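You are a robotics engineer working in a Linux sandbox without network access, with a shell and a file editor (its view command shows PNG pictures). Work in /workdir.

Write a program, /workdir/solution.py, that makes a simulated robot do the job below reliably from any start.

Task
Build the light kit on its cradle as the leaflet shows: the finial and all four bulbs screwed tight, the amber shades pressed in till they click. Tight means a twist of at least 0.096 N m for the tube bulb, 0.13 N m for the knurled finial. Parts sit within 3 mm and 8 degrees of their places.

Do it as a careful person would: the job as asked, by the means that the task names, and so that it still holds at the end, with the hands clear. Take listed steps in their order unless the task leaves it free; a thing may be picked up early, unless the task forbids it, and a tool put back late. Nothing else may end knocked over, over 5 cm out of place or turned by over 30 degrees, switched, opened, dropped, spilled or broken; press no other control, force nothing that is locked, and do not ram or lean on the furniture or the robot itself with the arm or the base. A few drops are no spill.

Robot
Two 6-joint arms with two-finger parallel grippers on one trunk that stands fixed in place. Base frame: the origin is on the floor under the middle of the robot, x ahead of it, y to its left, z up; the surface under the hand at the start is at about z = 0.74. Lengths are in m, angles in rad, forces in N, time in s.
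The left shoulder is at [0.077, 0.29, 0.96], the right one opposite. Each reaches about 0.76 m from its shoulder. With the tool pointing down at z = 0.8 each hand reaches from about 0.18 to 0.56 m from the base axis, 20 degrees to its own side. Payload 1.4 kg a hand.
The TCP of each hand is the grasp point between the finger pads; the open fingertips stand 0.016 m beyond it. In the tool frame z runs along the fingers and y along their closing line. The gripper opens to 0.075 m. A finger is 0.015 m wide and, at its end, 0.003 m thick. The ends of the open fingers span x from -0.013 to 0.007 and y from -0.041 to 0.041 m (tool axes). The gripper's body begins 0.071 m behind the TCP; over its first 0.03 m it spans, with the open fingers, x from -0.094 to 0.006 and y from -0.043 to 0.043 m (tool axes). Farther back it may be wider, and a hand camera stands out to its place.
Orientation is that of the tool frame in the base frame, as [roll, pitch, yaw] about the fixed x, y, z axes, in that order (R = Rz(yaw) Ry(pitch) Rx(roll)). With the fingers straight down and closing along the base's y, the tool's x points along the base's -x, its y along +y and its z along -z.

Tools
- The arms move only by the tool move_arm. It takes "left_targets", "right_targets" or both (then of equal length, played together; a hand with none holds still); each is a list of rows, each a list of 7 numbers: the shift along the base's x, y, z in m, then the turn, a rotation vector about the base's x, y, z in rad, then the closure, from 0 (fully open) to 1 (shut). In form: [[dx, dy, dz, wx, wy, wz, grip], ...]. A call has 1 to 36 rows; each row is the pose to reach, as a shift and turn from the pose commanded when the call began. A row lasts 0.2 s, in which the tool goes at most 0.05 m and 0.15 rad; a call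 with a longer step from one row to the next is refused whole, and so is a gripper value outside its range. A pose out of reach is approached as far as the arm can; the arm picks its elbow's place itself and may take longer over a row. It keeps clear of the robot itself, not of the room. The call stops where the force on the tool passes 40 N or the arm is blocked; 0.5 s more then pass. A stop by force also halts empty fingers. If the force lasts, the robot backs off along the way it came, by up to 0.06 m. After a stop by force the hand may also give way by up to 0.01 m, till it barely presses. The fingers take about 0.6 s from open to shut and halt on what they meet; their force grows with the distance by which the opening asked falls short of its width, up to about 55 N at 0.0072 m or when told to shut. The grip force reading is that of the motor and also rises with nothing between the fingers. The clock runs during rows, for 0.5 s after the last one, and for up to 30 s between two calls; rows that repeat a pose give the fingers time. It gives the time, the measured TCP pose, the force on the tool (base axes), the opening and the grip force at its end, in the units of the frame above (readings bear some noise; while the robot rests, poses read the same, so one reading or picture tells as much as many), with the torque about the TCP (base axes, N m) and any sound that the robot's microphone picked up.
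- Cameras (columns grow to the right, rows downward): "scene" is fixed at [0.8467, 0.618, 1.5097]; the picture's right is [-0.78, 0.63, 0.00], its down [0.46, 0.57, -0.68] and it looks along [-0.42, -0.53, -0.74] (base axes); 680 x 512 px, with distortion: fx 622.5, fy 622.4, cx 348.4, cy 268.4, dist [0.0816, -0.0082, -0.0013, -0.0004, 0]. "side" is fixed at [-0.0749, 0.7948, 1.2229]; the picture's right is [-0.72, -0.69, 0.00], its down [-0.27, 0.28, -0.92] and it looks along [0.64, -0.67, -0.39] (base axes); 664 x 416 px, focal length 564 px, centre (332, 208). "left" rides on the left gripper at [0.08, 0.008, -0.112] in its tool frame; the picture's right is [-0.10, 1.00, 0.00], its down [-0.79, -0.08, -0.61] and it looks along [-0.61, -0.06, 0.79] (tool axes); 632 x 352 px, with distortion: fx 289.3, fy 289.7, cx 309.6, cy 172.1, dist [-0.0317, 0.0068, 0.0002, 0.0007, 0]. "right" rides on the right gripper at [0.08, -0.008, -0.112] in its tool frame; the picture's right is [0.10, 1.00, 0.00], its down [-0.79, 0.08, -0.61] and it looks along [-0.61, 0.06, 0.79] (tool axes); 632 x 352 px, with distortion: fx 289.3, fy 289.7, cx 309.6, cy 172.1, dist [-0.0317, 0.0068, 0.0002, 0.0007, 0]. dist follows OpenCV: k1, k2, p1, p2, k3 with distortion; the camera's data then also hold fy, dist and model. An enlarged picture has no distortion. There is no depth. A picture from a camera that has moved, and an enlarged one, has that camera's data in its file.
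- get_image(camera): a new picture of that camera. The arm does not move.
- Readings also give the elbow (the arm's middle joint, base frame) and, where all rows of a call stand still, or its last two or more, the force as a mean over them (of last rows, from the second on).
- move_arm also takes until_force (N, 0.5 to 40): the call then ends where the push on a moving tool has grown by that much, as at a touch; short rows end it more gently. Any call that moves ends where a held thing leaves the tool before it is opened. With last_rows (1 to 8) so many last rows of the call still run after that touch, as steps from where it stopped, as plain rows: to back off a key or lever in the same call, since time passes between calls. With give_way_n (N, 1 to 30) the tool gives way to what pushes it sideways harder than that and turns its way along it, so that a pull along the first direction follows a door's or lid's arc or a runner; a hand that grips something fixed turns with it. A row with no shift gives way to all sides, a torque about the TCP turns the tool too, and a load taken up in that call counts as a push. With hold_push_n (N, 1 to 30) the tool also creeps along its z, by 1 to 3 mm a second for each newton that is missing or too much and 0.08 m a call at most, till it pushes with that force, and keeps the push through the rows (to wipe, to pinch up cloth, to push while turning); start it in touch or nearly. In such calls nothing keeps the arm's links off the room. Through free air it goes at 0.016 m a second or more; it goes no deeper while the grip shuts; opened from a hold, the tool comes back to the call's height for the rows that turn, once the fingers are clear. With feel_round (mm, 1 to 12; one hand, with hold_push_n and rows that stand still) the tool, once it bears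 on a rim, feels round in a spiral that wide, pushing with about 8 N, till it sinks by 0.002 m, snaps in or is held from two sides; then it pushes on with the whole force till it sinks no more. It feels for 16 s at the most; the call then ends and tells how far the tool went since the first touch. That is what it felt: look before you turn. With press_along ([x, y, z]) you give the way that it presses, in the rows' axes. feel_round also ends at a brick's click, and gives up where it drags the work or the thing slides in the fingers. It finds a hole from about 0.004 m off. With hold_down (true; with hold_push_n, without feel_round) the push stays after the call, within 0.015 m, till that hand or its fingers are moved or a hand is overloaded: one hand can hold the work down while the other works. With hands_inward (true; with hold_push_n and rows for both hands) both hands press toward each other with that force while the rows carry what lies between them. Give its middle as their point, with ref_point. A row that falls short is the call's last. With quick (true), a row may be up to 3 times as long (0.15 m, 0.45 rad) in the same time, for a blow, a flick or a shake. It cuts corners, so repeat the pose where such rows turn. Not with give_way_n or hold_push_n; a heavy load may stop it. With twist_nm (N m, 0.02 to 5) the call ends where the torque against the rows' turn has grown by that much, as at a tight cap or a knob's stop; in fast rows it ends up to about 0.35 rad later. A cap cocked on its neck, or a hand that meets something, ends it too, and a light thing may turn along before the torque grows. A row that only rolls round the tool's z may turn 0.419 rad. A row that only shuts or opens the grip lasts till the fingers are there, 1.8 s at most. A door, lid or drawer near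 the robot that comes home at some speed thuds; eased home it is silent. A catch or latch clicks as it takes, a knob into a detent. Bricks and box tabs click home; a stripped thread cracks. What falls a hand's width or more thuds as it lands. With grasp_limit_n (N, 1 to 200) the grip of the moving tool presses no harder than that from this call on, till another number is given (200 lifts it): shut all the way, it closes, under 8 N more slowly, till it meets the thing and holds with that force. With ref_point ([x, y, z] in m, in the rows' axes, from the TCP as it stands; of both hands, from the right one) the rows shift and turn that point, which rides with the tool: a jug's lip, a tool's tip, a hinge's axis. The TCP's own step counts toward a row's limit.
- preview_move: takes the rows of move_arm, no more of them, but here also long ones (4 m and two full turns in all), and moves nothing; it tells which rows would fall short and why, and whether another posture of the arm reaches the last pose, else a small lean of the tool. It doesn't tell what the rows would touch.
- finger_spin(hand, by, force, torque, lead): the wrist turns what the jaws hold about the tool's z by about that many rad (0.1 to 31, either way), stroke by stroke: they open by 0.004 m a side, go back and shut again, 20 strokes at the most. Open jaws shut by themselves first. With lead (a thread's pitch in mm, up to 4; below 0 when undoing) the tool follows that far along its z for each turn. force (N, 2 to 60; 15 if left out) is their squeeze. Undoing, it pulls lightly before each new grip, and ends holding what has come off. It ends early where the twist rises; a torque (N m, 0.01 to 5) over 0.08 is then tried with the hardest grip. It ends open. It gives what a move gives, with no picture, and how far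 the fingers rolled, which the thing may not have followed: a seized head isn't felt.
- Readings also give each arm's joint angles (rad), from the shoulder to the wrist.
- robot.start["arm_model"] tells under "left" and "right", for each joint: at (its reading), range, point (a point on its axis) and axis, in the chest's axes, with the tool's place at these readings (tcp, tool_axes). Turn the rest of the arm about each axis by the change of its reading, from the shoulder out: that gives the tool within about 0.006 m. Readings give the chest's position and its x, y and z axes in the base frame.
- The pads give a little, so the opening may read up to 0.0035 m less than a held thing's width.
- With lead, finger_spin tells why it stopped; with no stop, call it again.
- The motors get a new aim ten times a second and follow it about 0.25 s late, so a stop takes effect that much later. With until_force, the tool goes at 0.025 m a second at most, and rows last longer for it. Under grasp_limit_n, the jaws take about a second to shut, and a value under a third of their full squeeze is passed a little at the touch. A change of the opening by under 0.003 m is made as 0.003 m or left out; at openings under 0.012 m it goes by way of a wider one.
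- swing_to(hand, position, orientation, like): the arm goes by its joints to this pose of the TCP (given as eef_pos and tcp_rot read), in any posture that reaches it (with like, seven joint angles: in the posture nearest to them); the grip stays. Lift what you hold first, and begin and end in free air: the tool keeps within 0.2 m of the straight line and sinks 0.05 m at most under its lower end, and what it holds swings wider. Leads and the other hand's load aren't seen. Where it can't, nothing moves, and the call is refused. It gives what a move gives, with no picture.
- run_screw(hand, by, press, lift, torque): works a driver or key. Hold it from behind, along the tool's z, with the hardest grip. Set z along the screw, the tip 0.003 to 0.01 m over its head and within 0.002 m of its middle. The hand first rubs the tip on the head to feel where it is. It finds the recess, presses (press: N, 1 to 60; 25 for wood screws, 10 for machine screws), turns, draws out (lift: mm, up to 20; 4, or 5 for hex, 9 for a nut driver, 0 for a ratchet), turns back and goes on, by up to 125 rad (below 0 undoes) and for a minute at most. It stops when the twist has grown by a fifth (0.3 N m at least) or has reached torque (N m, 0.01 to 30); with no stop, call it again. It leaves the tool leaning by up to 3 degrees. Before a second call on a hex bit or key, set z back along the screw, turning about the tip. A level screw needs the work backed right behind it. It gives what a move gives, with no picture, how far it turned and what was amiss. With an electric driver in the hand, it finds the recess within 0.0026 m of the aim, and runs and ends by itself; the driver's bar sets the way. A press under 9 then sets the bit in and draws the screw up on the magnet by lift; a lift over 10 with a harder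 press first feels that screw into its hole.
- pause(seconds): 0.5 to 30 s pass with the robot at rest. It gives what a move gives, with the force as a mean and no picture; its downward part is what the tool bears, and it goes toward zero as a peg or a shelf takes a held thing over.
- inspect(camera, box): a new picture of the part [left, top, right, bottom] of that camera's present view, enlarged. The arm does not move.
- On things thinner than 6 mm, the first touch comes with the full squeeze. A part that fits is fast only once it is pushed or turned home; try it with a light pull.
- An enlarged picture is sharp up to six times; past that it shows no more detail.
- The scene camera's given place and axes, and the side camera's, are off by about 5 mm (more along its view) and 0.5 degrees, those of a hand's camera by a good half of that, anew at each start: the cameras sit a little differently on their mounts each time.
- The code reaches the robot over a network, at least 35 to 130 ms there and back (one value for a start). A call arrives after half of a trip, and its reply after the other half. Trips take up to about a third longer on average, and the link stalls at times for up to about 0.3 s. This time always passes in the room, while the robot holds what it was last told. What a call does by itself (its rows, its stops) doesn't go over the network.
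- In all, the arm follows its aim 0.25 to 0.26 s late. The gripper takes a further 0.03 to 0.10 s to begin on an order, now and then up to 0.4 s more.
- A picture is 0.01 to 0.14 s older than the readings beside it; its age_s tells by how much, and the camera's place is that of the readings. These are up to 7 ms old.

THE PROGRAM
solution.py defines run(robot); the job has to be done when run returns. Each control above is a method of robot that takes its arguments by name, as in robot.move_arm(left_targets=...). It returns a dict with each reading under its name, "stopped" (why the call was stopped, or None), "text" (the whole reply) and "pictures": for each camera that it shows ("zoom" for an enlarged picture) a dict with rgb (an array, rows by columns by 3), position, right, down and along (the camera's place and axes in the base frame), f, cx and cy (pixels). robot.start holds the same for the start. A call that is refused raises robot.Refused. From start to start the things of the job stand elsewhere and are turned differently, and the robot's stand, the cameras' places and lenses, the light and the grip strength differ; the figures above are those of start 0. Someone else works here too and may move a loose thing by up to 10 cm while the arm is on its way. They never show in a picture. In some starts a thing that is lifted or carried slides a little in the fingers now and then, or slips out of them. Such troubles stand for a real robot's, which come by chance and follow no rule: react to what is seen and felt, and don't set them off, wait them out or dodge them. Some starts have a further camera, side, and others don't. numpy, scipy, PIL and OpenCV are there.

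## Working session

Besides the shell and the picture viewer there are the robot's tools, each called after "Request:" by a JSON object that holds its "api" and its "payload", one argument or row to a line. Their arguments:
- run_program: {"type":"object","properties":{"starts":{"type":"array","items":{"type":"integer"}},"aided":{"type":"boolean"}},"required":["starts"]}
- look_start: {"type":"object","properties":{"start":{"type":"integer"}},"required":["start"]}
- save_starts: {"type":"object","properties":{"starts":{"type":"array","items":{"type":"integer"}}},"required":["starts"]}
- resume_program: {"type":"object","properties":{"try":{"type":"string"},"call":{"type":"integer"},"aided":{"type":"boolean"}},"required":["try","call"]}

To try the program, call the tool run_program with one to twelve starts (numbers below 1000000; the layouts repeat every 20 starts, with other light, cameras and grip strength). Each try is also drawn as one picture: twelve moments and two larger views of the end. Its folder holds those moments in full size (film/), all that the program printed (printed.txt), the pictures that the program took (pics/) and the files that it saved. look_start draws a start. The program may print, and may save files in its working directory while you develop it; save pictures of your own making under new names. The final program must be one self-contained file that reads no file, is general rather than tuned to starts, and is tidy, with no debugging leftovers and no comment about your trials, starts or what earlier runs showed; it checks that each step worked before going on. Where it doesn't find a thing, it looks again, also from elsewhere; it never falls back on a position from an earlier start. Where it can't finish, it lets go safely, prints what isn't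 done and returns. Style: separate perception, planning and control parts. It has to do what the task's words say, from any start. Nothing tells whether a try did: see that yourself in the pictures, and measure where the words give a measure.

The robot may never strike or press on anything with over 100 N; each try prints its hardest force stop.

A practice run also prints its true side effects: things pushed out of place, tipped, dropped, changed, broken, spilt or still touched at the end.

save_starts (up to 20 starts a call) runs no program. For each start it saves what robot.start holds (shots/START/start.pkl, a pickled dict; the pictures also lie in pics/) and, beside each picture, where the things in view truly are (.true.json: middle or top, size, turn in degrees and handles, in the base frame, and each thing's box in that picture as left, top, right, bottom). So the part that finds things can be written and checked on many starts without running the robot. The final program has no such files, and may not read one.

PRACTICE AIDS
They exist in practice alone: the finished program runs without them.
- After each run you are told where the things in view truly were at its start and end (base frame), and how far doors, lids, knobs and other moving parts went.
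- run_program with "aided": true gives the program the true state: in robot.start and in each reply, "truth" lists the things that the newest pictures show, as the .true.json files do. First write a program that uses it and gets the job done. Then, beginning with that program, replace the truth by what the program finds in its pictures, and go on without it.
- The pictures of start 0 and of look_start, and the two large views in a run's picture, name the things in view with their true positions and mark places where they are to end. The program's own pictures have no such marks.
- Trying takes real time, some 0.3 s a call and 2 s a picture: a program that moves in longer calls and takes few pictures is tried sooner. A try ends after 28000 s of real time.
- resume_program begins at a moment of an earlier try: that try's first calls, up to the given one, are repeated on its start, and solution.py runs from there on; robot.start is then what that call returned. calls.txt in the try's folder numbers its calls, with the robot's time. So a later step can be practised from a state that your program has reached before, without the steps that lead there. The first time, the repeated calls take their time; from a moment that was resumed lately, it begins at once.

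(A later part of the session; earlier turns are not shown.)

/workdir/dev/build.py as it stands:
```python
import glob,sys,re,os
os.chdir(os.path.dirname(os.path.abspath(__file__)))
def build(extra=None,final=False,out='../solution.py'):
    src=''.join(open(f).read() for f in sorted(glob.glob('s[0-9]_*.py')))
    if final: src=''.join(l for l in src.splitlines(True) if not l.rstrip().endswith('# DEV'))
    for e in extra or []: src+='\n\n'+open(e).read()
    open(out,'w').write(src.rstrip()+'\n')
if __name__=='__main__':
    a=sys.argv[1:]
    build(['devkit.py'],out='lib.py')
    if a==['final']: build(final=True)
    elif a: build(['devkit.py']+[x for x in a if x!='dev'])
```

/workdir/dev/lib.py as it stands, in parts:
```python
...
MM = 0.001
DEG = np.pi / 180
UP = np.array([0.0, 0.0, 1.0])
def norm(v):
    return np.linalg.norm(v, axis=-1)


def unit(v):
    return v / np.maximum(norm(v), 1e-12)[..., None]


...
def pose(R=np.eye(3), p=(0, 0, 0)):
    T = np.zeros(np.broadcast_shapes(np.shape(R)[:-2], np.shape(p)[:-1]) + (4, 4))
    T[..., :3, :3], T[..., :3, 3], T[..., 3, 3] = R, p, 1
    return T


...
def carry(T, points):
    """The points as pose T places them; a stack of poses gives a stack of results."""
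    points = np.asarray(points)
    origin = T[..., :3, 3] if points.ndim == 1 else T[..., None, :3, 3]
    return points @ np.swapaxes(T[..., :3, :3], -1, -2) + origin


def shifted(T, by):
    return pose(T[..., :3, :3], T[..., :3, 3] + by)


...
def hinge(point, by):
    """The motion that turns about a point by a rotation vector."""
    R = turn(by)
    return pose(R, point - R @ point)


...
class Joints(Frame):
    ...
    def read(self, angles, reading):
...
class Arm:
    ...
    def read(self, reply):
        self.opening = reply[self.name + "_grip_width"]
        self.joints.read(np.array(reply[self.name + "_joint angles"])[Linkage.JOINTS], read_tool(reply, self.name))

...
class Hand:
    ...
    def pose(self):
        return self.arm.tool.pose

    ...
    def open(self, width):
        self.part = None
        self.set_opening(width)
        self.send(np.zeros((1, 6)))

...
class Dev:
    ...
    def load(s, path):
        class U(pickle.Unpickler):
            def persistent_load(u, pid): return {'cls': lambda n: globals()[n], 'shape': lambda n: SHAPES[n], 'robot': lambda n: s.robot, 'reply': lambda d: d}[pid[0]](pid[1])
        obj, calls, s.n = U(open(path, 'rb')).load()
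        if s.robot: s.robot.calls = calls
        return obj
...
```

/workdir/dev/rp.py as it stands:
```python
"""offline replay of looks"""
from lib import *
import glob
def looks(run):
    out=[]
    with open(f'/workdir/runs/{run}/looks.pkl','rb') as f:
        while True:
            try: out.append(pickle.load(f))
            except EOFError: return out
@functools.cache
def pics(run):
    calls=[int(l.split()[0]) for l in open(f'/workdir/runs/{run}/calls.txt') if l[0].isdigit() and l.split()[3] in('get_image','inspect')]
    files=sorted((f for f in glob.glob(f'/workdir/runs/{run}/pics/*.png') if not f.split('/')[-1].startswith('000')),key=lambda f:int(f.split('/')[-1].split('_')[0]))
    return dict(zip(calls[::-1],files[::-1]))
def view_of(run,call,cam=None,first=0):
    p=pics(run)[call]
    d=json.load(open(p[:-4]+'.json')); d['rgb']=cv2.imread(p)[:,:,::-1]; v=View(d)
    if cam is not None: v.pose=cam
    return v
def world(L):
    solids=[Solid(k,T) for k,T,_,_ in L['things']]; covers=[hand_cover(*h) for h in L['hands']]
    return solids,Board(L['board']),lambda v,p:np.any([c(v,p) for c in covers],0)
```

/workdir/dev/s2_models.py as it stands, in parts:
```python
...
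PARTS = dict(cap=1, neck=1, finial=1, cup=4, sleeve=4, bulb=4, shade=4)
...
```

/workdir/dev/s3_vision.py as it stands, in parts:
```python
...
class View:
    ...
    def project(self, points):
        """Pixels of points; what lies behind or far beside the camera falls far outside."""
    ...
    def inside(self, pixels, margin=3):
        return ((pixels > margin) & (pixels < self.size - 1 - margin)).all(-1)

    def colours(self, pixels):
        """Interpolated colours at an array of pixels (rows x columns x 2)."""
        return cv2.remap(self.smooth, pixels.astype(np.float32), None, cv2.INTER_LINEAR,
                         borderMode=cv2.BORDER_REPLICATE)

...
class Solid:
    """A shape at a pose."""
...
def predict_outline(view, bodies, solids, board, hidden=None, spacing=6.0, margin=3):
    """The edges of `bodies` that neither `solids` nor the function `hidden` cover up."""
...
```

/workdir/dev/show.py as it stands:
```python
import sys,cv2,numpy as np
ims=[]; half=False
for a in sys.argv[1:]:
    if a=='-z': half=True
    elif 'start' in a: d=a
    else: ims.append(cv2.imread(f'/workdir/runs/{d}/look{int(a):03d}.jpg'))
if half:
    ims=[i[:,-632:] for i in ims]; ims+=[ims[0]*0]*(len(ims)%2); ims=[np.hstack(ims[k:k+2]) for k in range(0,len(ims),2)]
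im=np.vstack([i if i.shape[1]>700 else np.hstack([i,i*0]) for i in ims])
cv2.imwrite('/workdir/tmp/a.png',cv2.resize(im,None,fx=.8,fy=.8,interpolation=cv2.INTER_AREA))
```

```bash
cd /workdir/dev; python3 build.py; cat > t2.py <<'EOF'
from rp import *
# collect held looks
D=[]
for st in (1,7,15,17,18,19):
    run=f'023_start{st}'
    for L in looks(run):
        if L['part'] is None or not L['things'][L['part']][2]: continue
        k,T,_,sup=L['things'][L['part']]
        D.append((run,L['n'],k,sup,L))
pickle.dump(D,open('../tmp/held.pkl','wb'))
for k in PARTS:
    s=np.array([d[3] for d in D if d[2]==k]); print(k,len(s),np.nanpercentile(s,[0,5,25,50,75,100]))
EOF
python3 t2.py; python3 show.py 023_start17 232 023_start1 150 151
```

```text
cap 18 [0.65 0.67 0.68 0.81 0.88 0.9 ]
neck 18 [0.91 0.92 0.97 1.   1.   1.  ]
finial 18 [0.56 0.61 0.66 0.72 0.79 0.94]
cup 83 [0.11 0.6  0.66 0.69 0.73 0.86]
sleeve 76 [0.51 0.57 0.62 0.67 0.72 0.97]
bulb 56 [0.18 0.32 0.46 0.54 0.6  0.69]
shade 112 [0.17 0.47 0.64 0.73 0.79 0.89]
```

View /workdir/tmp/a.png

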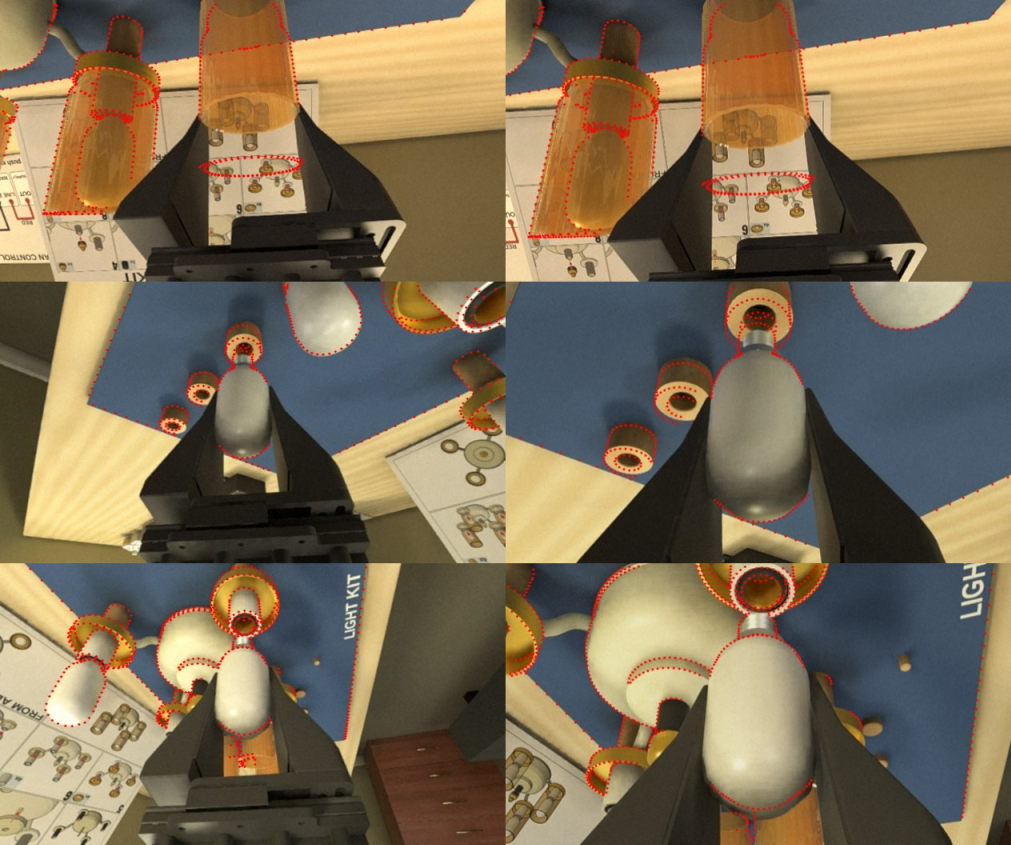

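```bash
cd /workdir/dev; cat > t2.py <<'EOF'
from rp import *
D=pickle.load(open('../tmp/held.pkl','rb'))
part_i=int(sys.argv[1]); out=[]
TILT=np.arange(-16,17,2); 
def feats(view,o,motions,blur):
    px=view.project(carry(motions,o.points)); n=o.normals; t=n[:,::-1]*(1,-1)
    b,a=(view.colours(px+s*blur*n) for s in(-1,1)); l,r=(view.colours(px+s*blur*t) for s in(-1,1))
    return px,b,a,norm(l-r)
def merits(view,o,motions,blur):
    px,b,a,tang=feats(view,o,motions,blur)
    signed,size=((a-b)*unit(o.step)).sum(2),norm(a-b)
    tint=np.log((a+b+40)/(2*o.before+o.step+40)); sh=tint.mean(2)
    alike=np.exp(-(sh/.7)**2-(norm(tint-sh[...,None])/.45)**2)
    m0=np.maximum(np.where(o.known,(2*signed-size)*np.where(2*signed>size,alike,1),.5*size)/(size+20),-.3)
    ori=np.maximum(size-2*tang,0)
    m1=ori/(size+15)
    m2=ori/(size+8)
    L=np.log(a+15)-np.log(b+15); ch=norm(L-L.mean(2,keepdims=True)); 
    m3=m1*(.5+.5*ch/(ch+.08))
    seen=view.inside(px)*1.
    return [(m*seen).sum(1)/(.7*seen.sum(1)+.3*len(o)+10) for m in (m0,m1,m2,m3)]
for run,n,k,sup,L in D[part_i::2]:
    v=view_of(run,L['calls'][0],L['cam']); solids,board,hid=world(L); part=solids[L['part']]; others=[s for s in solids if s is not part]
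    tool=L['hands'][L['arm']=='right'][0]
    blur=max(1.5,.5*MM*v.f[0]/norm(part.middle-v.eye)); S=[]
    for c in range(-30,31,5):
        so=Solid(k,shifted(part.pose,-UP*c*MM)); o=predict_outline(v,[so],others+[so],board,hid,spacing=4.)
        M=np.array([hinge(tool[:3,3],tool[:3,1]*t*DEG)@pose(p=-UP*s*MM) for s in range(-2,3) for t in TILT])
        S.append(np.array(merits(v,o,M,blur)).reshape(4,5,-1) if len(o) else np.zeros((4,5,len(TILT))))
    out.append((run,n,k,sup,np.concatenate(S,1)))
pickle.dump(out,open(f'../tmp/hs{part_i}.pkl','wb'))
EOF
export OMP_NUM_THREADS=1; time (python3 t2.py 0 & python3 t2.py 1; wait)
cat > t3.py <<'EOF'
import pickle,numpy as np
np.set_printoptions(precision=2,suppress=True,linewidth=170)
D=sum([pickle.load(open(f'../tmp/hs{i}.pkl','rb')) for i in(0,1)],[])
sl=np.arange(-32,33)[:,None]+0*np.arange(17); ti=np.arange(-16,17,2)+0*sl
near=(abs(sl)<=2)&(abs(ti)<=4); far=(abs(sl)>5)
for k in 'cap neck finial cup sleeve bulb shade'.split():
  for name,f in dict(m0=lambda S:S[0],m1=lambda S:S[1],m2=lambda S:S[2],m3=lambda S:S[3],m01=lambda S:(S[0]+S[1])/2,m02=lambda S:(S[0]+2*S[2])/3).items():
    R=np.array([(f(d[4])[near].max(),f(d[4])[far].max()) for d in D if d[2]==k and d[3]>.3])
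    print(k,name,'peak',np.percentile(R[:,0],[0,10,50]),'margin',np.percentile(R[:,0]-R[:,1],[0,3,10,50]),'fail',(R[:,0]<R[:,1]+.02).sum(),len(R))
EOF
python3 t3.py
```

```text
cap m0 peak [0.22 0.23 0.28] margin [-0.03  0.    0.05  0.14] fail 1 18
cap m1 peak [0.36 0.37 0.41] margin [0.09 0.1  0.13 0.16] fail 0 18
cap m2 peak [0.4  0.42 0.45] margin [0.1  0.11 0.13 0.17] fail 0 18
cap m3 peak [0.25 0.26 0.28] margin [0.07 0.08 0.09 0.12] fail 0 18
cap m01 peak [0.29 0.31 0.36] margin [0.1  0.12 0.14 0.18] fail 0 18
cap m02 peak [0.35 0.36 0.4 ] margin [0.13 0.14 0.16 0.2 ] fail 0 18
neck m0 peak [0.25 0.28 0.36] margin [0.01 0.01 0.03 0.06] fail 2 18
neck m1 peak [0.38 0.4  0.43] margin [0.05 0.06 0.09 0.12] fail 0 18
neck m2 peak [0.42 0.44 0.47] margin [0.04 0.05 0.08 0.12] fail 0 18
neck m3 peak [0.3  0.31 0.33] margin [0.01 0.03 0.05 0.09] fail 1 18
neck m01 peak [0.32 0.33 0.4 ] margin [0.06 0.06 0.06 0.08] fail 0 18
neck m02 peak [0.37 0.38 0.43] margin [0.05 0.06 0.07 0.1 ] fail 0 18
finial m0 peak [0.05 0.06 0.24] margin [-0.07 -0.06 -0.05  0.  ] fail 16 18
finial m1 peak [0.33 0.34 0.38] margin [0.06 0.07 0.11 0.15] fail 0 18
finial m2 peak [0.36 0.37 0.41] margin [0.05 0.07 0.11 0.15] fail 0 18
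finial m3 peak [0.29 0.3  0.34] margin [0.05 0.07 0.1  0.13] fail 0 18
finial m01 peak [0.19 0.22 0.31] margin [0.03 0.04 0.04 0.09] fail 0 18
finial m02 peak [0.26 0.29 0.35] margin [0.04 0.05 0.06 0.11] fail 0 18
cup m0 peak [0.15 0.2  0.28] margin [-0.04  0.02  0.03  0.09] fail 3 80
cup m1 peak [0.41 0.45 0.5 ] margin [0.03 0.09 0.12 0.18] fail 0 80
cup m2 peak [0.45 0.49 0.55] margin [0.02 0.1  0.13 0.19] fail 1 80
cup m3 peak [0.34 0.39 0.44] margin [0.05 0.1  0.12 0.18] fail 0 80
cup m01 peak [0.29 0.34 0.38] margin [0.03 0.07 0.1  0.15] fail 0 80
cup m02 peak [0.38 0.41 0.45] margin [0.03 0.08 0.11 0.17] fail 0 80
sleeve m0 peak [0.12 0.16 0.2 ] margin [-0.11 -0.05 -0.01  0.08] fail 15 76
sleeve m1 peak [0.33 0.37 0.44] margin [0.03 0.13 0.16 0.22] fail 0 76
sleeve m2 peak [0.36 0.41 0.47] margin [0.02 0.14 0.17 0.23] fail 0 76
sleeve m3 peak [0.2  0.24 0.32] margin [0.04 0.09 0.1  0.17] fail 0 76
sleeve m01 peak [0.23 0.26 0.3 ] margin [-0.04  0.06  0.1   0.16] fail 1 76
sleeve m02 peak [0.29 0.32 0.37] margin [-0.02  0.09  0.13  0.19] fail 1 76
bulb m0 peak [0.14 0.16 0.24] margin [-0.12 -0.08 -0.07  0.03] fail 25 53
bulb m1 peak [0.24 0.28 0.34] margin [-0.03 -0.01  0.    0.07] fail 8 53
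bulb m2 peak [0.27 0.31 0.38] margin [-0.05 -0.02 -0.01  0.06] fail 12 53
bulb m3 peak [0.17 0.2  0.26] margin [0.02 0.04 0.05 0.07] fail 0 53
bulb m01 peak [0.22 0.25 0.28] margin [-0.08 -0.06 -0.04  0.05] fail 18 53
bulb m02 peak [0.26 0.28 0.33] margin [-0.08 -0.07 -0.04  0.05] fail 17 53
shade m0 peak [0.21 0.25 0.3 ] margin [-0.09 -0.01  0.02  0.06] fail 12 108
shade m1 peak [0.19 0.3  0.36] margin [-0.21 -0.13 -0.02  0.11] fail 16 108
shade m2 peak [0.21 0.34 0.4 ] margin [-0.22 -0.14 -0.02  0.13] fail 16 108
shade m3 peak [0.13 0.25 0.31] margin [-0.19 -0.11  0.    0.11] fail 15 108
shade m01 peak [0.2  0.28 0.33] margin [-0.14 -0.08  0.01  0.09] fail 14 108
shade m02 peak [0.21 0.32 0.37] margin [-0.17 -0.1  -0.    0.11] fail 15 108
real	0m29.145s
user	0m51.181s
sys	0m0.832s
```

```bash
cd /workdir/dev; cat > t4.py <<'EOF'
exec(open('t3.py').read().split('for k in')[0])
for d in sorted(D,key=lambda d:d[:2]):
    S=d[4][3]
    if S[near].max()<S[far].max()+.03 or d[3]<.3:
        i=S.argmax(); print(d[0][4:],d[1],d[2],'sup %.2f near %.2f far %.2f'%(d[3],S[near].max(),S[far].max()),sl.ravel()[i],ti.ravel()[i])
EOF
python3 t4.py
```

```text
start1 196 shade sup 0.72 near 0.25 far 0.33 -7 4
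start1 197 shade sup 0.73 near 0.26 far 0.32 -10 2
start1 223 shade sup 0.72 near 0.31 far 0.30 0 0
start1 224 shade sup 0.64 near 0.27 far 0.25 0 0
start15 190 shade sup 0.54 near 0.24 far 0.25 3 0
start15 191 shade sup 0.55 near 0.24 far 0.27 3 0
start15 193 shade sup 0.54 near 0.26 far 0.24 3 0
start15 216 shade sup 0.76 near 0.34 far 0.33 0 0
start15 217 shade sup 0.66 near 0.29 far 0.34 -18 4
start17 38 neck sup 1.00 near 0.31 far 0.30 3 -10
start17 158 bulb sup 0.29 near 0.08 far 0.24 -13 4
start17 159 bulb sup 0.18 near 0.06 far 0.24 -13 0
start17 208 shade sup 0.73 near 0.25 far 0.35 -9 2
start17 232 shade sup 0.48 near 0.15 far 0.28 30 2
start17 233 shade sup 0.43 near 0.13 far 0.32 -9 6
start17 234 shade sup 0.17 near 0.11 far 0.14 -8 6
start17 235 shade sup 0.29 near 0.10 far 0.12 0 12
start17 236 shade sup 0.19 near 0.10 far 0.16 -6 8
start17 237 shade sup 0.29 near 0.11 far 0.11 1 10
start19 139 bulb sup 0.63 near 0.20 far 0.18 1 -6
start19 158 bulb sup 0.30 near 0.25 far 0.19 0 -2
start19 195 shade sup 0.69 near 0.24 far 0.35 -7 2
start19 213 shade sup 0.70 near 0.24 far 0.34 -7 0
start19 234 shade sup 0.75 near 0.31 far 0.29 0 0
start19 235 shade sup 0.73 near 0.30 far 0.33 -21 2
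start7 89 cup sup 0.11 near 0.33 far 0.38 5 -2
start7 90 cup sup 0.11 near 0.33 far 0.36 4 -2
start7 91 cup sup 0.12 near 0.35 far 0.30 4 0
```

```bash
cd /workdir/dev; python3 show.py 023_start1 196 023_start15 217 023_start17 158 023_start7 90
```

```text
(no output)
```

View /workdir/tmp/a.png

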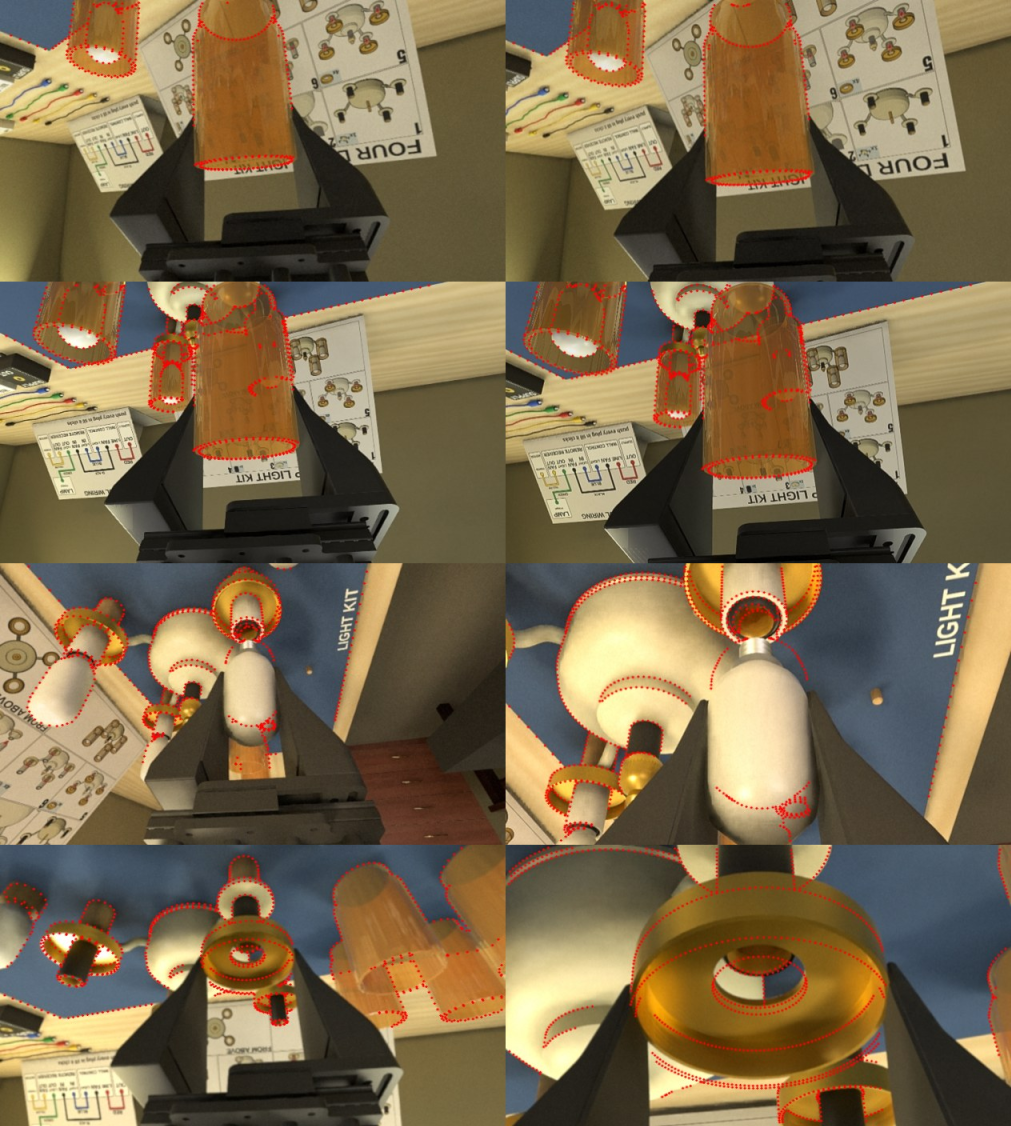

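```bash
cd /workdir/dev; python3 - <<'EOF'
s=open('t2.py').read()
a=s.index('    signed,size=');b=s.index('for run,n,k')
s=s[:a]+'''    size=norm(a-b); ori=np.maximum(size-2*tang,0); m1=ori/(size+15)
    L=np.log(a+15)-np.log(b+15); ch=norm(L-L.mean(2,keepdims=True)); 
    m3=m1*(.5+.5*ch/(ch+.08)); m4=m1*ch/(ch+.08)
    seen=view.inside(px)*1.
    w=np.abs((unit(view.project(o.points-UP*1e-3)-o.pixels)*o.normals).sum(1))
    return [(m*seen*ww).sum(1) for ww in (1,.3+.7*w,w) for m in (1,m1,m3,m4)]
'''+s[b:]
s=s.replace('reshape(4,5,-1)','reshape(12,5,-1)').replace('zeros((4,5','zeros((12,5')
open('t2.py','w').write(s)
EOF
export OMP_NUM_THREADS=1; (python3 t2.py 0 & python3 t2.py 1; wait)
cat > t3.py <<'EOF'
import pickle,numpy as np
np.set_printoptions(precision=2,suppress=True,linewidth=170)
D=sum([pickle.load(open(f'../tmp/hs{i}.pkl','rb')) for i in(0,1)],[])
sl=np.arange(-32,33)[:,None]+0*np.arange(17); ti=np.arange(-16,17,2)+0*sl
near=(abs(sl)<=3)&(abs(ti)<=4); far=(abs(sl)>6)
D=[d for d in D if d[3]>.3 and not (d[0][-2:]=='17' and d[1]>=232)]
for k in ['cap neck finial cup sleeve','bulb','shade']:
  for w in range(3):
   for m in (1,2,3):
    row=[]
    for base in (0,.08,.15,None):
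        R=[]
        for d in D:
            if d[2] not in k: continue
            n,s=d[4][4*w],d[4][4*w+m]; S=s/(n+10) if base is None else (s-base*n)/(n[32,8]+10)
            R.append((S[near].max()-S[far].max()))
        row.append('%s %d'%(np.percentile(R,[0,5,50]),(np.array(R)<.02).sum()))
    print(k[:5],'w',w,'m',m,' | '.join(row))
EOF
python3 t3.py
```

```text
cap n w 0 m 1 [0.02 0.08 0.19] 0 | [0.03 0.09 0.19] 0 | [0.05 0.1  0.2 ] 0 | [0.03 0.11 0.2 ] 0
cap n w 0 m 2 [-0.01  0.07  0.16] 2 | [0.01 0.08 0.17] 1 | [0.02 0.09 0.17] 1 | [0.04 0.09 0.17] 0
cap n w 0 m 3 [-0.03  0.04  0.12] 5 | [-0.02  0.04  0.13] 3 | [-0.01  0.03  0.14] 7 | [-0.    0.04  0.13] 3
cap n w 1 m 1 [0.06 0.1  0.19] 0 | [0.06 0.11 0.19] 0 | [0.05 0.12 0.19] 0 | [0.02 0.11 0.19] 0
cap n w 1 m 2 [0.02 0.08 0.15] 0 | [0.03 0.09 0.16] 0 | [0.04 0.09 0.16] 0 | [0.05 0.09 0.16] 0
cap n w 1 m 3 [-0.01  0.04  0.12] 5 | [-0.    0.04  0.12] 4 | [-0.    0.04  0.12] 6 | [0.   0.04 0.12] 4
cap n w 2 m 1 [0.04 0.1  0.18] 0 | [0.04 0.11 0.18] 0 | [0.05 0.11 0.18] 0 | [0.02 0.09 0.19] 0
cap n w 2 m 2 [0.04 0.09 0.15] 0 | [0.04 0.09 0.15] 0 | [0.05 0.09 0.15] 0 | [0.05 0.08 0.15] 0
cap n w 2 m 3 [-0.    0.04  0.12] 5 | [-0.    0.04  0.11] 5 | [-0.    0.03  0.11] 6 | [-0.    0.04  0.11] 5
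bulb w 0 m 1 [-0.03 -0.    0.06] 8 | [-0.03  0.    0.06] 8 | [-0.03  0.    0.07] 7 | [-0.03  0.    0.07] 8
bulb w 0 m 2 [0.01 0.03 0.08] 1 | [0.02 0.04 0.08] 0 | [0.02 0.04 0.08] 0 | [0.02 0.04 0.08] 0
bulb w 0 m 3 [0.02 0.02 0.08] 0 | [0.03 0.03 0.08] 0 | [0.02 0.03 0.09] 0 | [0.03 0.03 0.09] 0
bulb w 1 m 1 [-0.01  0.01  0.08] 5 | [-0.02  0.01  0.09] 5 | [-0.02  0.02  0.09] 3 | [-0.02  0.02  0.09] 3
bulb w 1 m 2 [0.04 0.05 0.09] 0 | [0.05 0.06 0.09] 0 | [0.04 0.06 0.09] 0 | [0.05 0.06 0.09] 0
bulb w 1 m 3 [0.02 0.04 0.09] 0 | [0.02 0.05 0.09] 0 | [0.02 0.03 0.1 ] 0 | [0.02 0.04 0.09] 0
bulb w 2 m 1 [-0.01  0.01  0.09] 4 | [-0.01  0.01  0.1 ] 4 | [-0.01  0.01  0.1 ] 5 | [-0.02  0.01  0.09] 5
bulb w 2 m 2 [0.03 0.06 0.1 ] 0 | [0.03 0.06 0.1 ] 0 | [0.03 0.06 0.1 ] 0 | [0.03 0.06 0.1 ] 0
bulb w 2 m 3 [0.02 0.04 0.1 ] 1 | [0.01 0.05 0.1 ] 1 | [0.01 0.03 0.1 ] 2 | [0.01 0.05 0.1 ] 1
shade w 0 m 1 [-0.17 -0.09  0.14] 10 | [-0.16 -0.09  0.15] 10 | [-0.16 -0.09  0.15] 10 | [-0.15 -0.1   0.13] 11
shade w 0 m 2 [-0.12 -0.04  0.14] 9 | [-0.12 -0.04  0.14] 10 | [-0.12 -0.05  0.14] 10 | [-0.11 -0.05  0.13] 11
shade w 0 m 3 [-0.08  0.    0.13] 6 | [-0.08  0.    0.13] 7 | [-0.07  0.    0.12] 7 | [-0.07  0.    0.12] 7
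shade w 1 m 1 [-0.24 -0.16  0.15] 10 | [-0.23 -0.15  0.16] 10 | [-0.23 -0.15  0.15] 10 | [-0.22 -0.12  0.14] 12
shade w 1 m 2 [-0.18 -0.1   0.14] 10 | [-0.17 -0.09  0.15] 10 | [-0.17 -0.08  0.14] 10 | [-0.16 -0.06  0.14] 11
shade w 1 m 3 [-0.13 -0.03  0.13] 8 | [-0.12 -0.02  0.14] 8 | [-0.12 -0.02  0.13] 7 | [-0.11 -0.01  0.14] 7
shade w 2 m 1 [-0.28 -0.2   0.14] 10 | [-0.28 -0.19  0.15] 10 | [-0.28 -0.18  0.14] 13 | [-0.26 -0.14  0.13] 15
shade w 2 m 2 [-0.22 -0.13  0.14] 10 | [-0.21 -0.12  0.14] 10 | [-0.21 -0.11  0.13] 13 | [-0.19 -0.08  0.13] 13
shade w 2 m 3 [-0.16 -0.05  0.12] 10 | [-0.16 -0.04  0.13] 8 | [-0.15 -0.03  0.12] 11 | [-0.14 -0.02  0.13] 9
```

```bash
cd /workdir/dev; python3 - <<'EOF'
s=open('t2.py').read()
s=s.replace("    return [(m*seen*ww).sum(1) for ww in (1,.3+.7*w,w) for m in (1,m1,m3,m4)]",
"""    d=norm(o.pixels[:,None]-o.pixels); dn=[1/np.maximum(1-d/r,0).sum(1) for r in (4,8)]
    return [(m*seen*ww).sum(1) for ww in ((.3+.7*w)*dn[0],(.3+.7*w)*dn[1],dn[1]) for m in (1,m1,m3,m4)]""")
open('t2.py','w').write(s)
EOF
export OMP_NUM_THREADS=1; (python3 t2.py 0 & python3 t2.py 1; wait); sed -i 's/for m in (1,2,3)/for m in (2,3)/; s/(0,.08,.15,None)/(0,.12,None)/' t3.py; python3 t3.py
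```

```text
cap n w 0 m 2 [0.03 0.09 0.16] 0 | [0.04 0.09 0.16] 0 | [0.05 0.09 0.16] 0
cap n w 0 m 3 [-0.    0.04  0.12] 4 | [-0.    0.03  0.12] 4 | [0.   0.04 0.12] 3
cap n w 1 m 2 [0.03 0.08 0.14] 0 | [0.04 0.08 0.14] 0 | [0.04 0.08 0.14] 0
cap n w 1 m 3 [0.   0.04 0.11] 4 | [-0.    0.03  0.11] 5 | [0.   0.03 0.11] 4
cap n w 2 m 2 [0.02 0.07 0.14] 1 | [0.03 0.08 0.15] 0 | [0.03 0.08 0.15] 0
cap n w 2 m 3 [-0.01  0.03  0.11] 7 | [-0.    0.04  0.11] 7 | [0.01 0.03 0.11] 2
bulb w 0 m 2 [0.03 0.05 0.1 ] 0 | [0.04 0.05 0.11] 0 | [0.04 0.05 0.11] 0
bulb w 0 m 3 [0.03 0.04 0.1 ] 0 | [0.03 0.04 0.1 ] 0 | [0.03 0.04 0.1 ] 0
bulb w 1 m 2 [0.03 0.04 0.09] 0 | [0.03 0.05 0.09] 0 | [0.03 0.04 0.09] 0
bulb w 1 m 3 [0.02 0.03 0.08] 0 | [0.03 0.04 0.09] 0 | [0.03 0.04 0.08] 0
bulb w 2 m 2 [0.01 0.03 0.07] 2 | [0.02 0.03 0.08] 1 | [0.02 0.04 0.08] 1
bulb w 2 m 3 [0.02 0.02 0.08] 0 | [0.03 0.04 0.08] 0 | [0.03 0.03 0.08] 0
shade w 0 m 2 [-0.1  -0.01  0.12] 7 | [-0.1  -0.01  0.13] 9 | [-0.1  -0.02  0.12] 10
shade w 0 m 3 [-0.06  0.03  0.11] 5 | [-0.06  0.02  0.12] 5 | [-0.07  0.02  0.12] 6
shade w 1 m 2 [-0.09  0.01  0.1 ] 7 | [-0.09  0.01  0.11] 7 | [-0.1   0.01  0.11] 8
shade w 1 m 3 [-0.05  0.03  0.1 ] 5 | [-0.06  0.03  0.1 ] 5 | [-0.06  0.03  0.1 ] 5
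shade w 2 m 2 [-0.05  0.04  0.1 ] 4 | [-0.05  0.04  0.1 ] 5 | [-0.05  0.02  0.1 ] 5
shade w 2 m 3 [-0.02  0.04  0.08] 4 | [-0.02  0.04  0.08] 5 | [-0.02  0.03  0.08] 5
```

```bash
cd /workdir/dev; cat > t4.py <<'EOF'
exec(open('t3.py').read().split('for k in')[0])
for d in sorted(D,key=lambda d:d[:2]):
    n=d[4][0]; S=d[4][2]/(n+10)
    if S[near].max()<S[far].max()+.03:
        i=S.argmax(); print(d[0][4:],d[1],d[2],'sup %.2f near %.2f far %.2f'%(d[3],S[near].max(),S[far].max()),sl.ravel()[i],ti.ravel()[i], n[32,8].round(),n.ravel()[i].round()); print((S.max(1)[10:45]*100).round().astype(int))
EOF
python3 t4.py; python3 - <<'EOF'
from rp import *
D=pickle.load(open('../tmp/held.pkl','rb')); ims=[]
for run,n,k,sup,L in D:
    if (run[4:],n) in (('start1',196),('start19',235)):
        v=view_of(run,L['calls'][0],L['cam']); solids,board,hid=world(L); part=solids[L['part']]; others=[s for s in solids if s is not part]
        row=[]
        for c in (0,-8):
            so=Solid(k,shifted(part.pose,-UP*c*MM)); o=predict_outline(v,[so],others+[so],board,hid,spacing=4.)
            im=cv2.resize(v.rgb.astype(np.uint8),None,fx=3,fy=3,interpolation=cv2.INTER_CUBIC)
            for p in o.pixels: cv2.circle(im,tuple(((p+.5)*3).astype(int).tolist()),1,(255,0,0),-1)
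            row.append(im[400:800,650:1250])
        ims.append(np.hstack(row))
cv2.imwrite('../tmp/a.png',np.vstack(ims)[:,:,::-1])
EOF
```

```text
start1 196 shade sup 0.72 near 0.22 far 0.32 -7 4 109.0 108.0
[10 10  9  9 11  7  8  8 11 13 15 16 18 18 22 32 24 22 21 18 18 17 22 18 14 11 12 11 10 10 10  9  9  9  7]
start1 197 shade sup 0.73 near 0.24 far 0.30 -10 2 109.0 109.0
[13  9 10 11 12 12 12 13 14 14 18 27 30 19 22 20 20 22 15 17 22 20 24 20 19 14 15 13 11  9 10  9 10  9  8]
start1 223 shade sup 0.72 near 0.30 far 0.29 0 0 109.0 109.0
[16 16 20 20 21 29 18 18 18 19 15 13 13 14 14 16 18 17 24 25 17 22 30 25 20 17 15 14 13 16  9  8  8  8  9]
start1 224 shade sup 0.64 near 0.26 far 0.24 0 0 108.0 108.0
[20 22 24 22 22 17 16 16 14 11 12 14 13 13 11 13 19 15 19 22 16 18 26 21 16 13 11 11 12 15 11  8  8  8  7]
start15 216 shade sup 0.76 near 0.32 far 0.31 0 0 107.0 107.0
[19 21 16 17 18 31 28 19 17 21 19 13 13 13 15 16 18 16 24 28 21 24 32 26 19 17 15 13 12 14 11  9  8  8  8]
start15 217 shade sup 0.66 near 0.28 far 0.30 -18 4 105.0 105.0
[23 18 19 28 30 19 19 18 18 15 12 12 12 12 14 16 18 18 23 23 17 20 28 21 16 14 13 11 13 15 13  9  8  8  8]
start17 208 shade sup 0.73 near 0.23 far 0.32 -9 2 110.0 102.0
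[ 8  9  9  9 10  9 12 12 14 15 17 19 19 32 25 21 23 22 20 15 20 19 23 17 14 12 13  9  9  9  9  9  9  7  6]
start19 195 shade sup 0.69 near 0.22 far 0.32 -7 2 104.0 105.0
[ 7  6  6  6  6 11 11 10 11 13 13 15 15 16 17 32 26 22 20 19 18 19 20 22 16 14 13 15 11 10 10 10 10  9  8]
start19 213 shade sup 0.70 near 0.21 far 0.29 -7 0 106.0 106.0
[11  7  5  5  5 11 10 11 13 12 12 12 14 17 17 29 26 22 19 18 18 18 19 21 15 13 12 13 10 10 10  9  9  9  7]
start19 234 shade sup 0.75 near 0.30 far 0.28 0 0 114.0 114.0
[21 18 17 17 28 27 18 21 20 20 18 13 14 14 15 16 19 16 24 21 18 25 30 26 22 16 14 12 12 13  9  7  7  8  8]
start19 235 shade sup 0.73 near 0.30 far 0.31 -21 2 114.0 99.0
[19 31 28 19 19 17 16 17 13 10 10 14 14 13 16 17 18 16 17 18 18 24 30 23 21 13 12 11 12 12  9  7  7  7  8]
```

View /workdir/tmp/a.png

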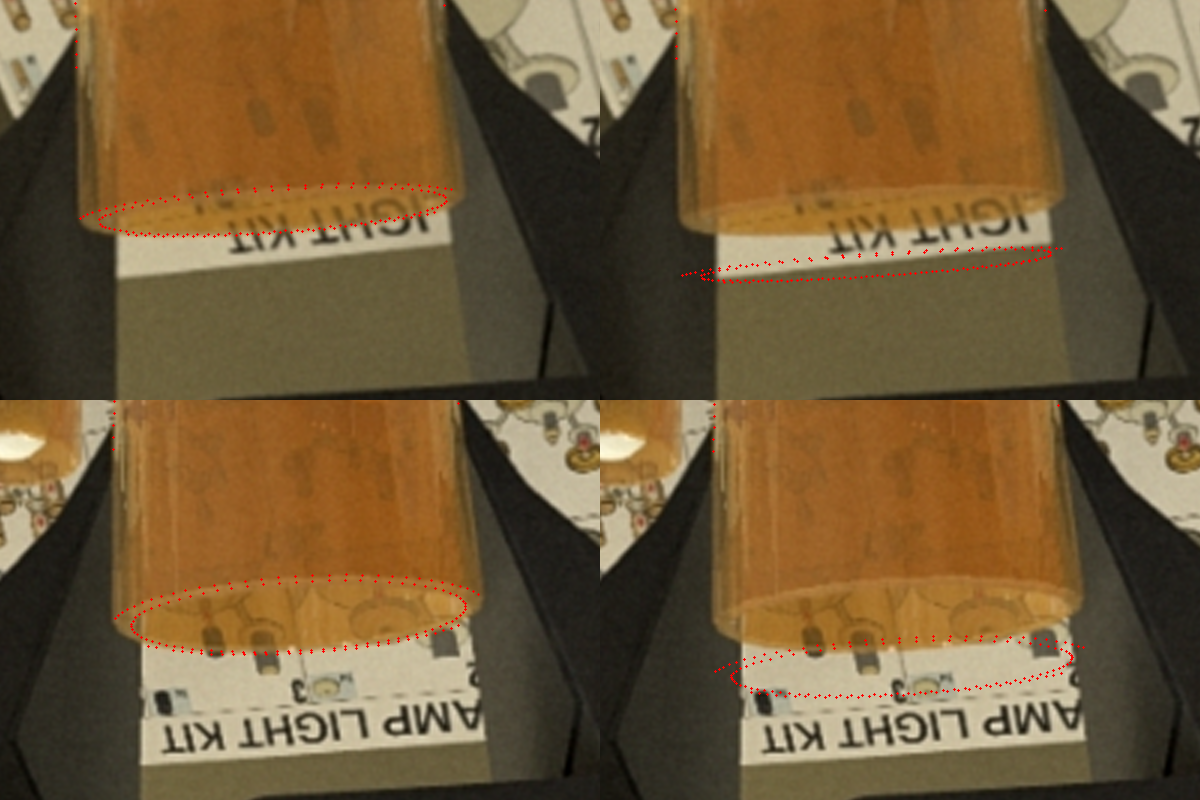

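```bash
cd /workdir/dev; python3 - <<'EOF'
s=open('t2.py').read()
s=s.replace("m3=m1*(.5+.5*ch/(ch+.08)); m4=m1*ch/(ch+.08)",
"""A=np.array([.7,0,-.7]); E=(np.log(o.before+o.step+15)-np.log(o.before+15))@A
    c=np.maximum((L@A)*np.sign(E),0); m3=m1*c/(c+.08); m4=m1*(.2+.8*c/(c+.08))
    A=np.array([.8,-.3,-.5]); E=(np.log(o.before+o.step+15)-np.log(o.before+15))@A
    c=np.maximum((L@A)*np.sign(E),0); m1=m1*c/(c+.08)""")
s=s.replace("in D[part_i::2]:","in [d for d in D if d[2]=='shade'][part_i::2]:")
open('t2.py','w').write(s)
EOF
export OMP_NUM_THREADS=1; (python3 t2.py 0 & python3 t2.py 1; wait); sed -i "s/for m in (2,3)/for m in (1,2,3)/; s/'cap neck finial cup sleeve','bulb',//" t3.py; python3 t3.py
```

```text
shade w 0 m 1 [0.01 0.05 0.09] 1 | [0.01 0.04 0.1 ] 2 | [0.01 0.05 0.1 ] 1
shade w 0 m 2 [0.01 0.05 0.1 ] 3 | [0.01 0.05 0.1 ] 3 | [0.01 0.05 0.1 ] 3
shade w 0 m 3 [0.03 0.06 0.1 ] 0 | [0.03 0.05 0.1 ] 0 | [0.03 0.05 0.1 ] 0
shade w 1 m 1 [0.01 0.04 0.08] 1 | [0.01 0.03 0.08] 1 | [0.01 0.03 0.08] 1
shade w 1 m 2 [0.01 0.04 0.08] 3 | [0.01 0.03 0.09] 3 | [0.01 0.04 0.09] 3
shade w 1 m 3 [0.03 0.05 0.09] 0 | [0.03 0.05 0.09] 0 | [0.03 0.05 0.09] 0
shade w 2 m 1 [0.01 0.03 0.07] 2 | [0.   0.03 0.07] 4 | [-0.    0.02  0.07] 4
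shade w 2 m 2 [0.01 0.03 0.07] 2 | [0.   0.03 0.07] 4 | [-0.    0.02  0.07] 4
shade w 2 m 3 [0.03 0.04 0.08] 0 | [0.03 0.04 0.08] 0 | [0.02 0.03 0.08] 1
```

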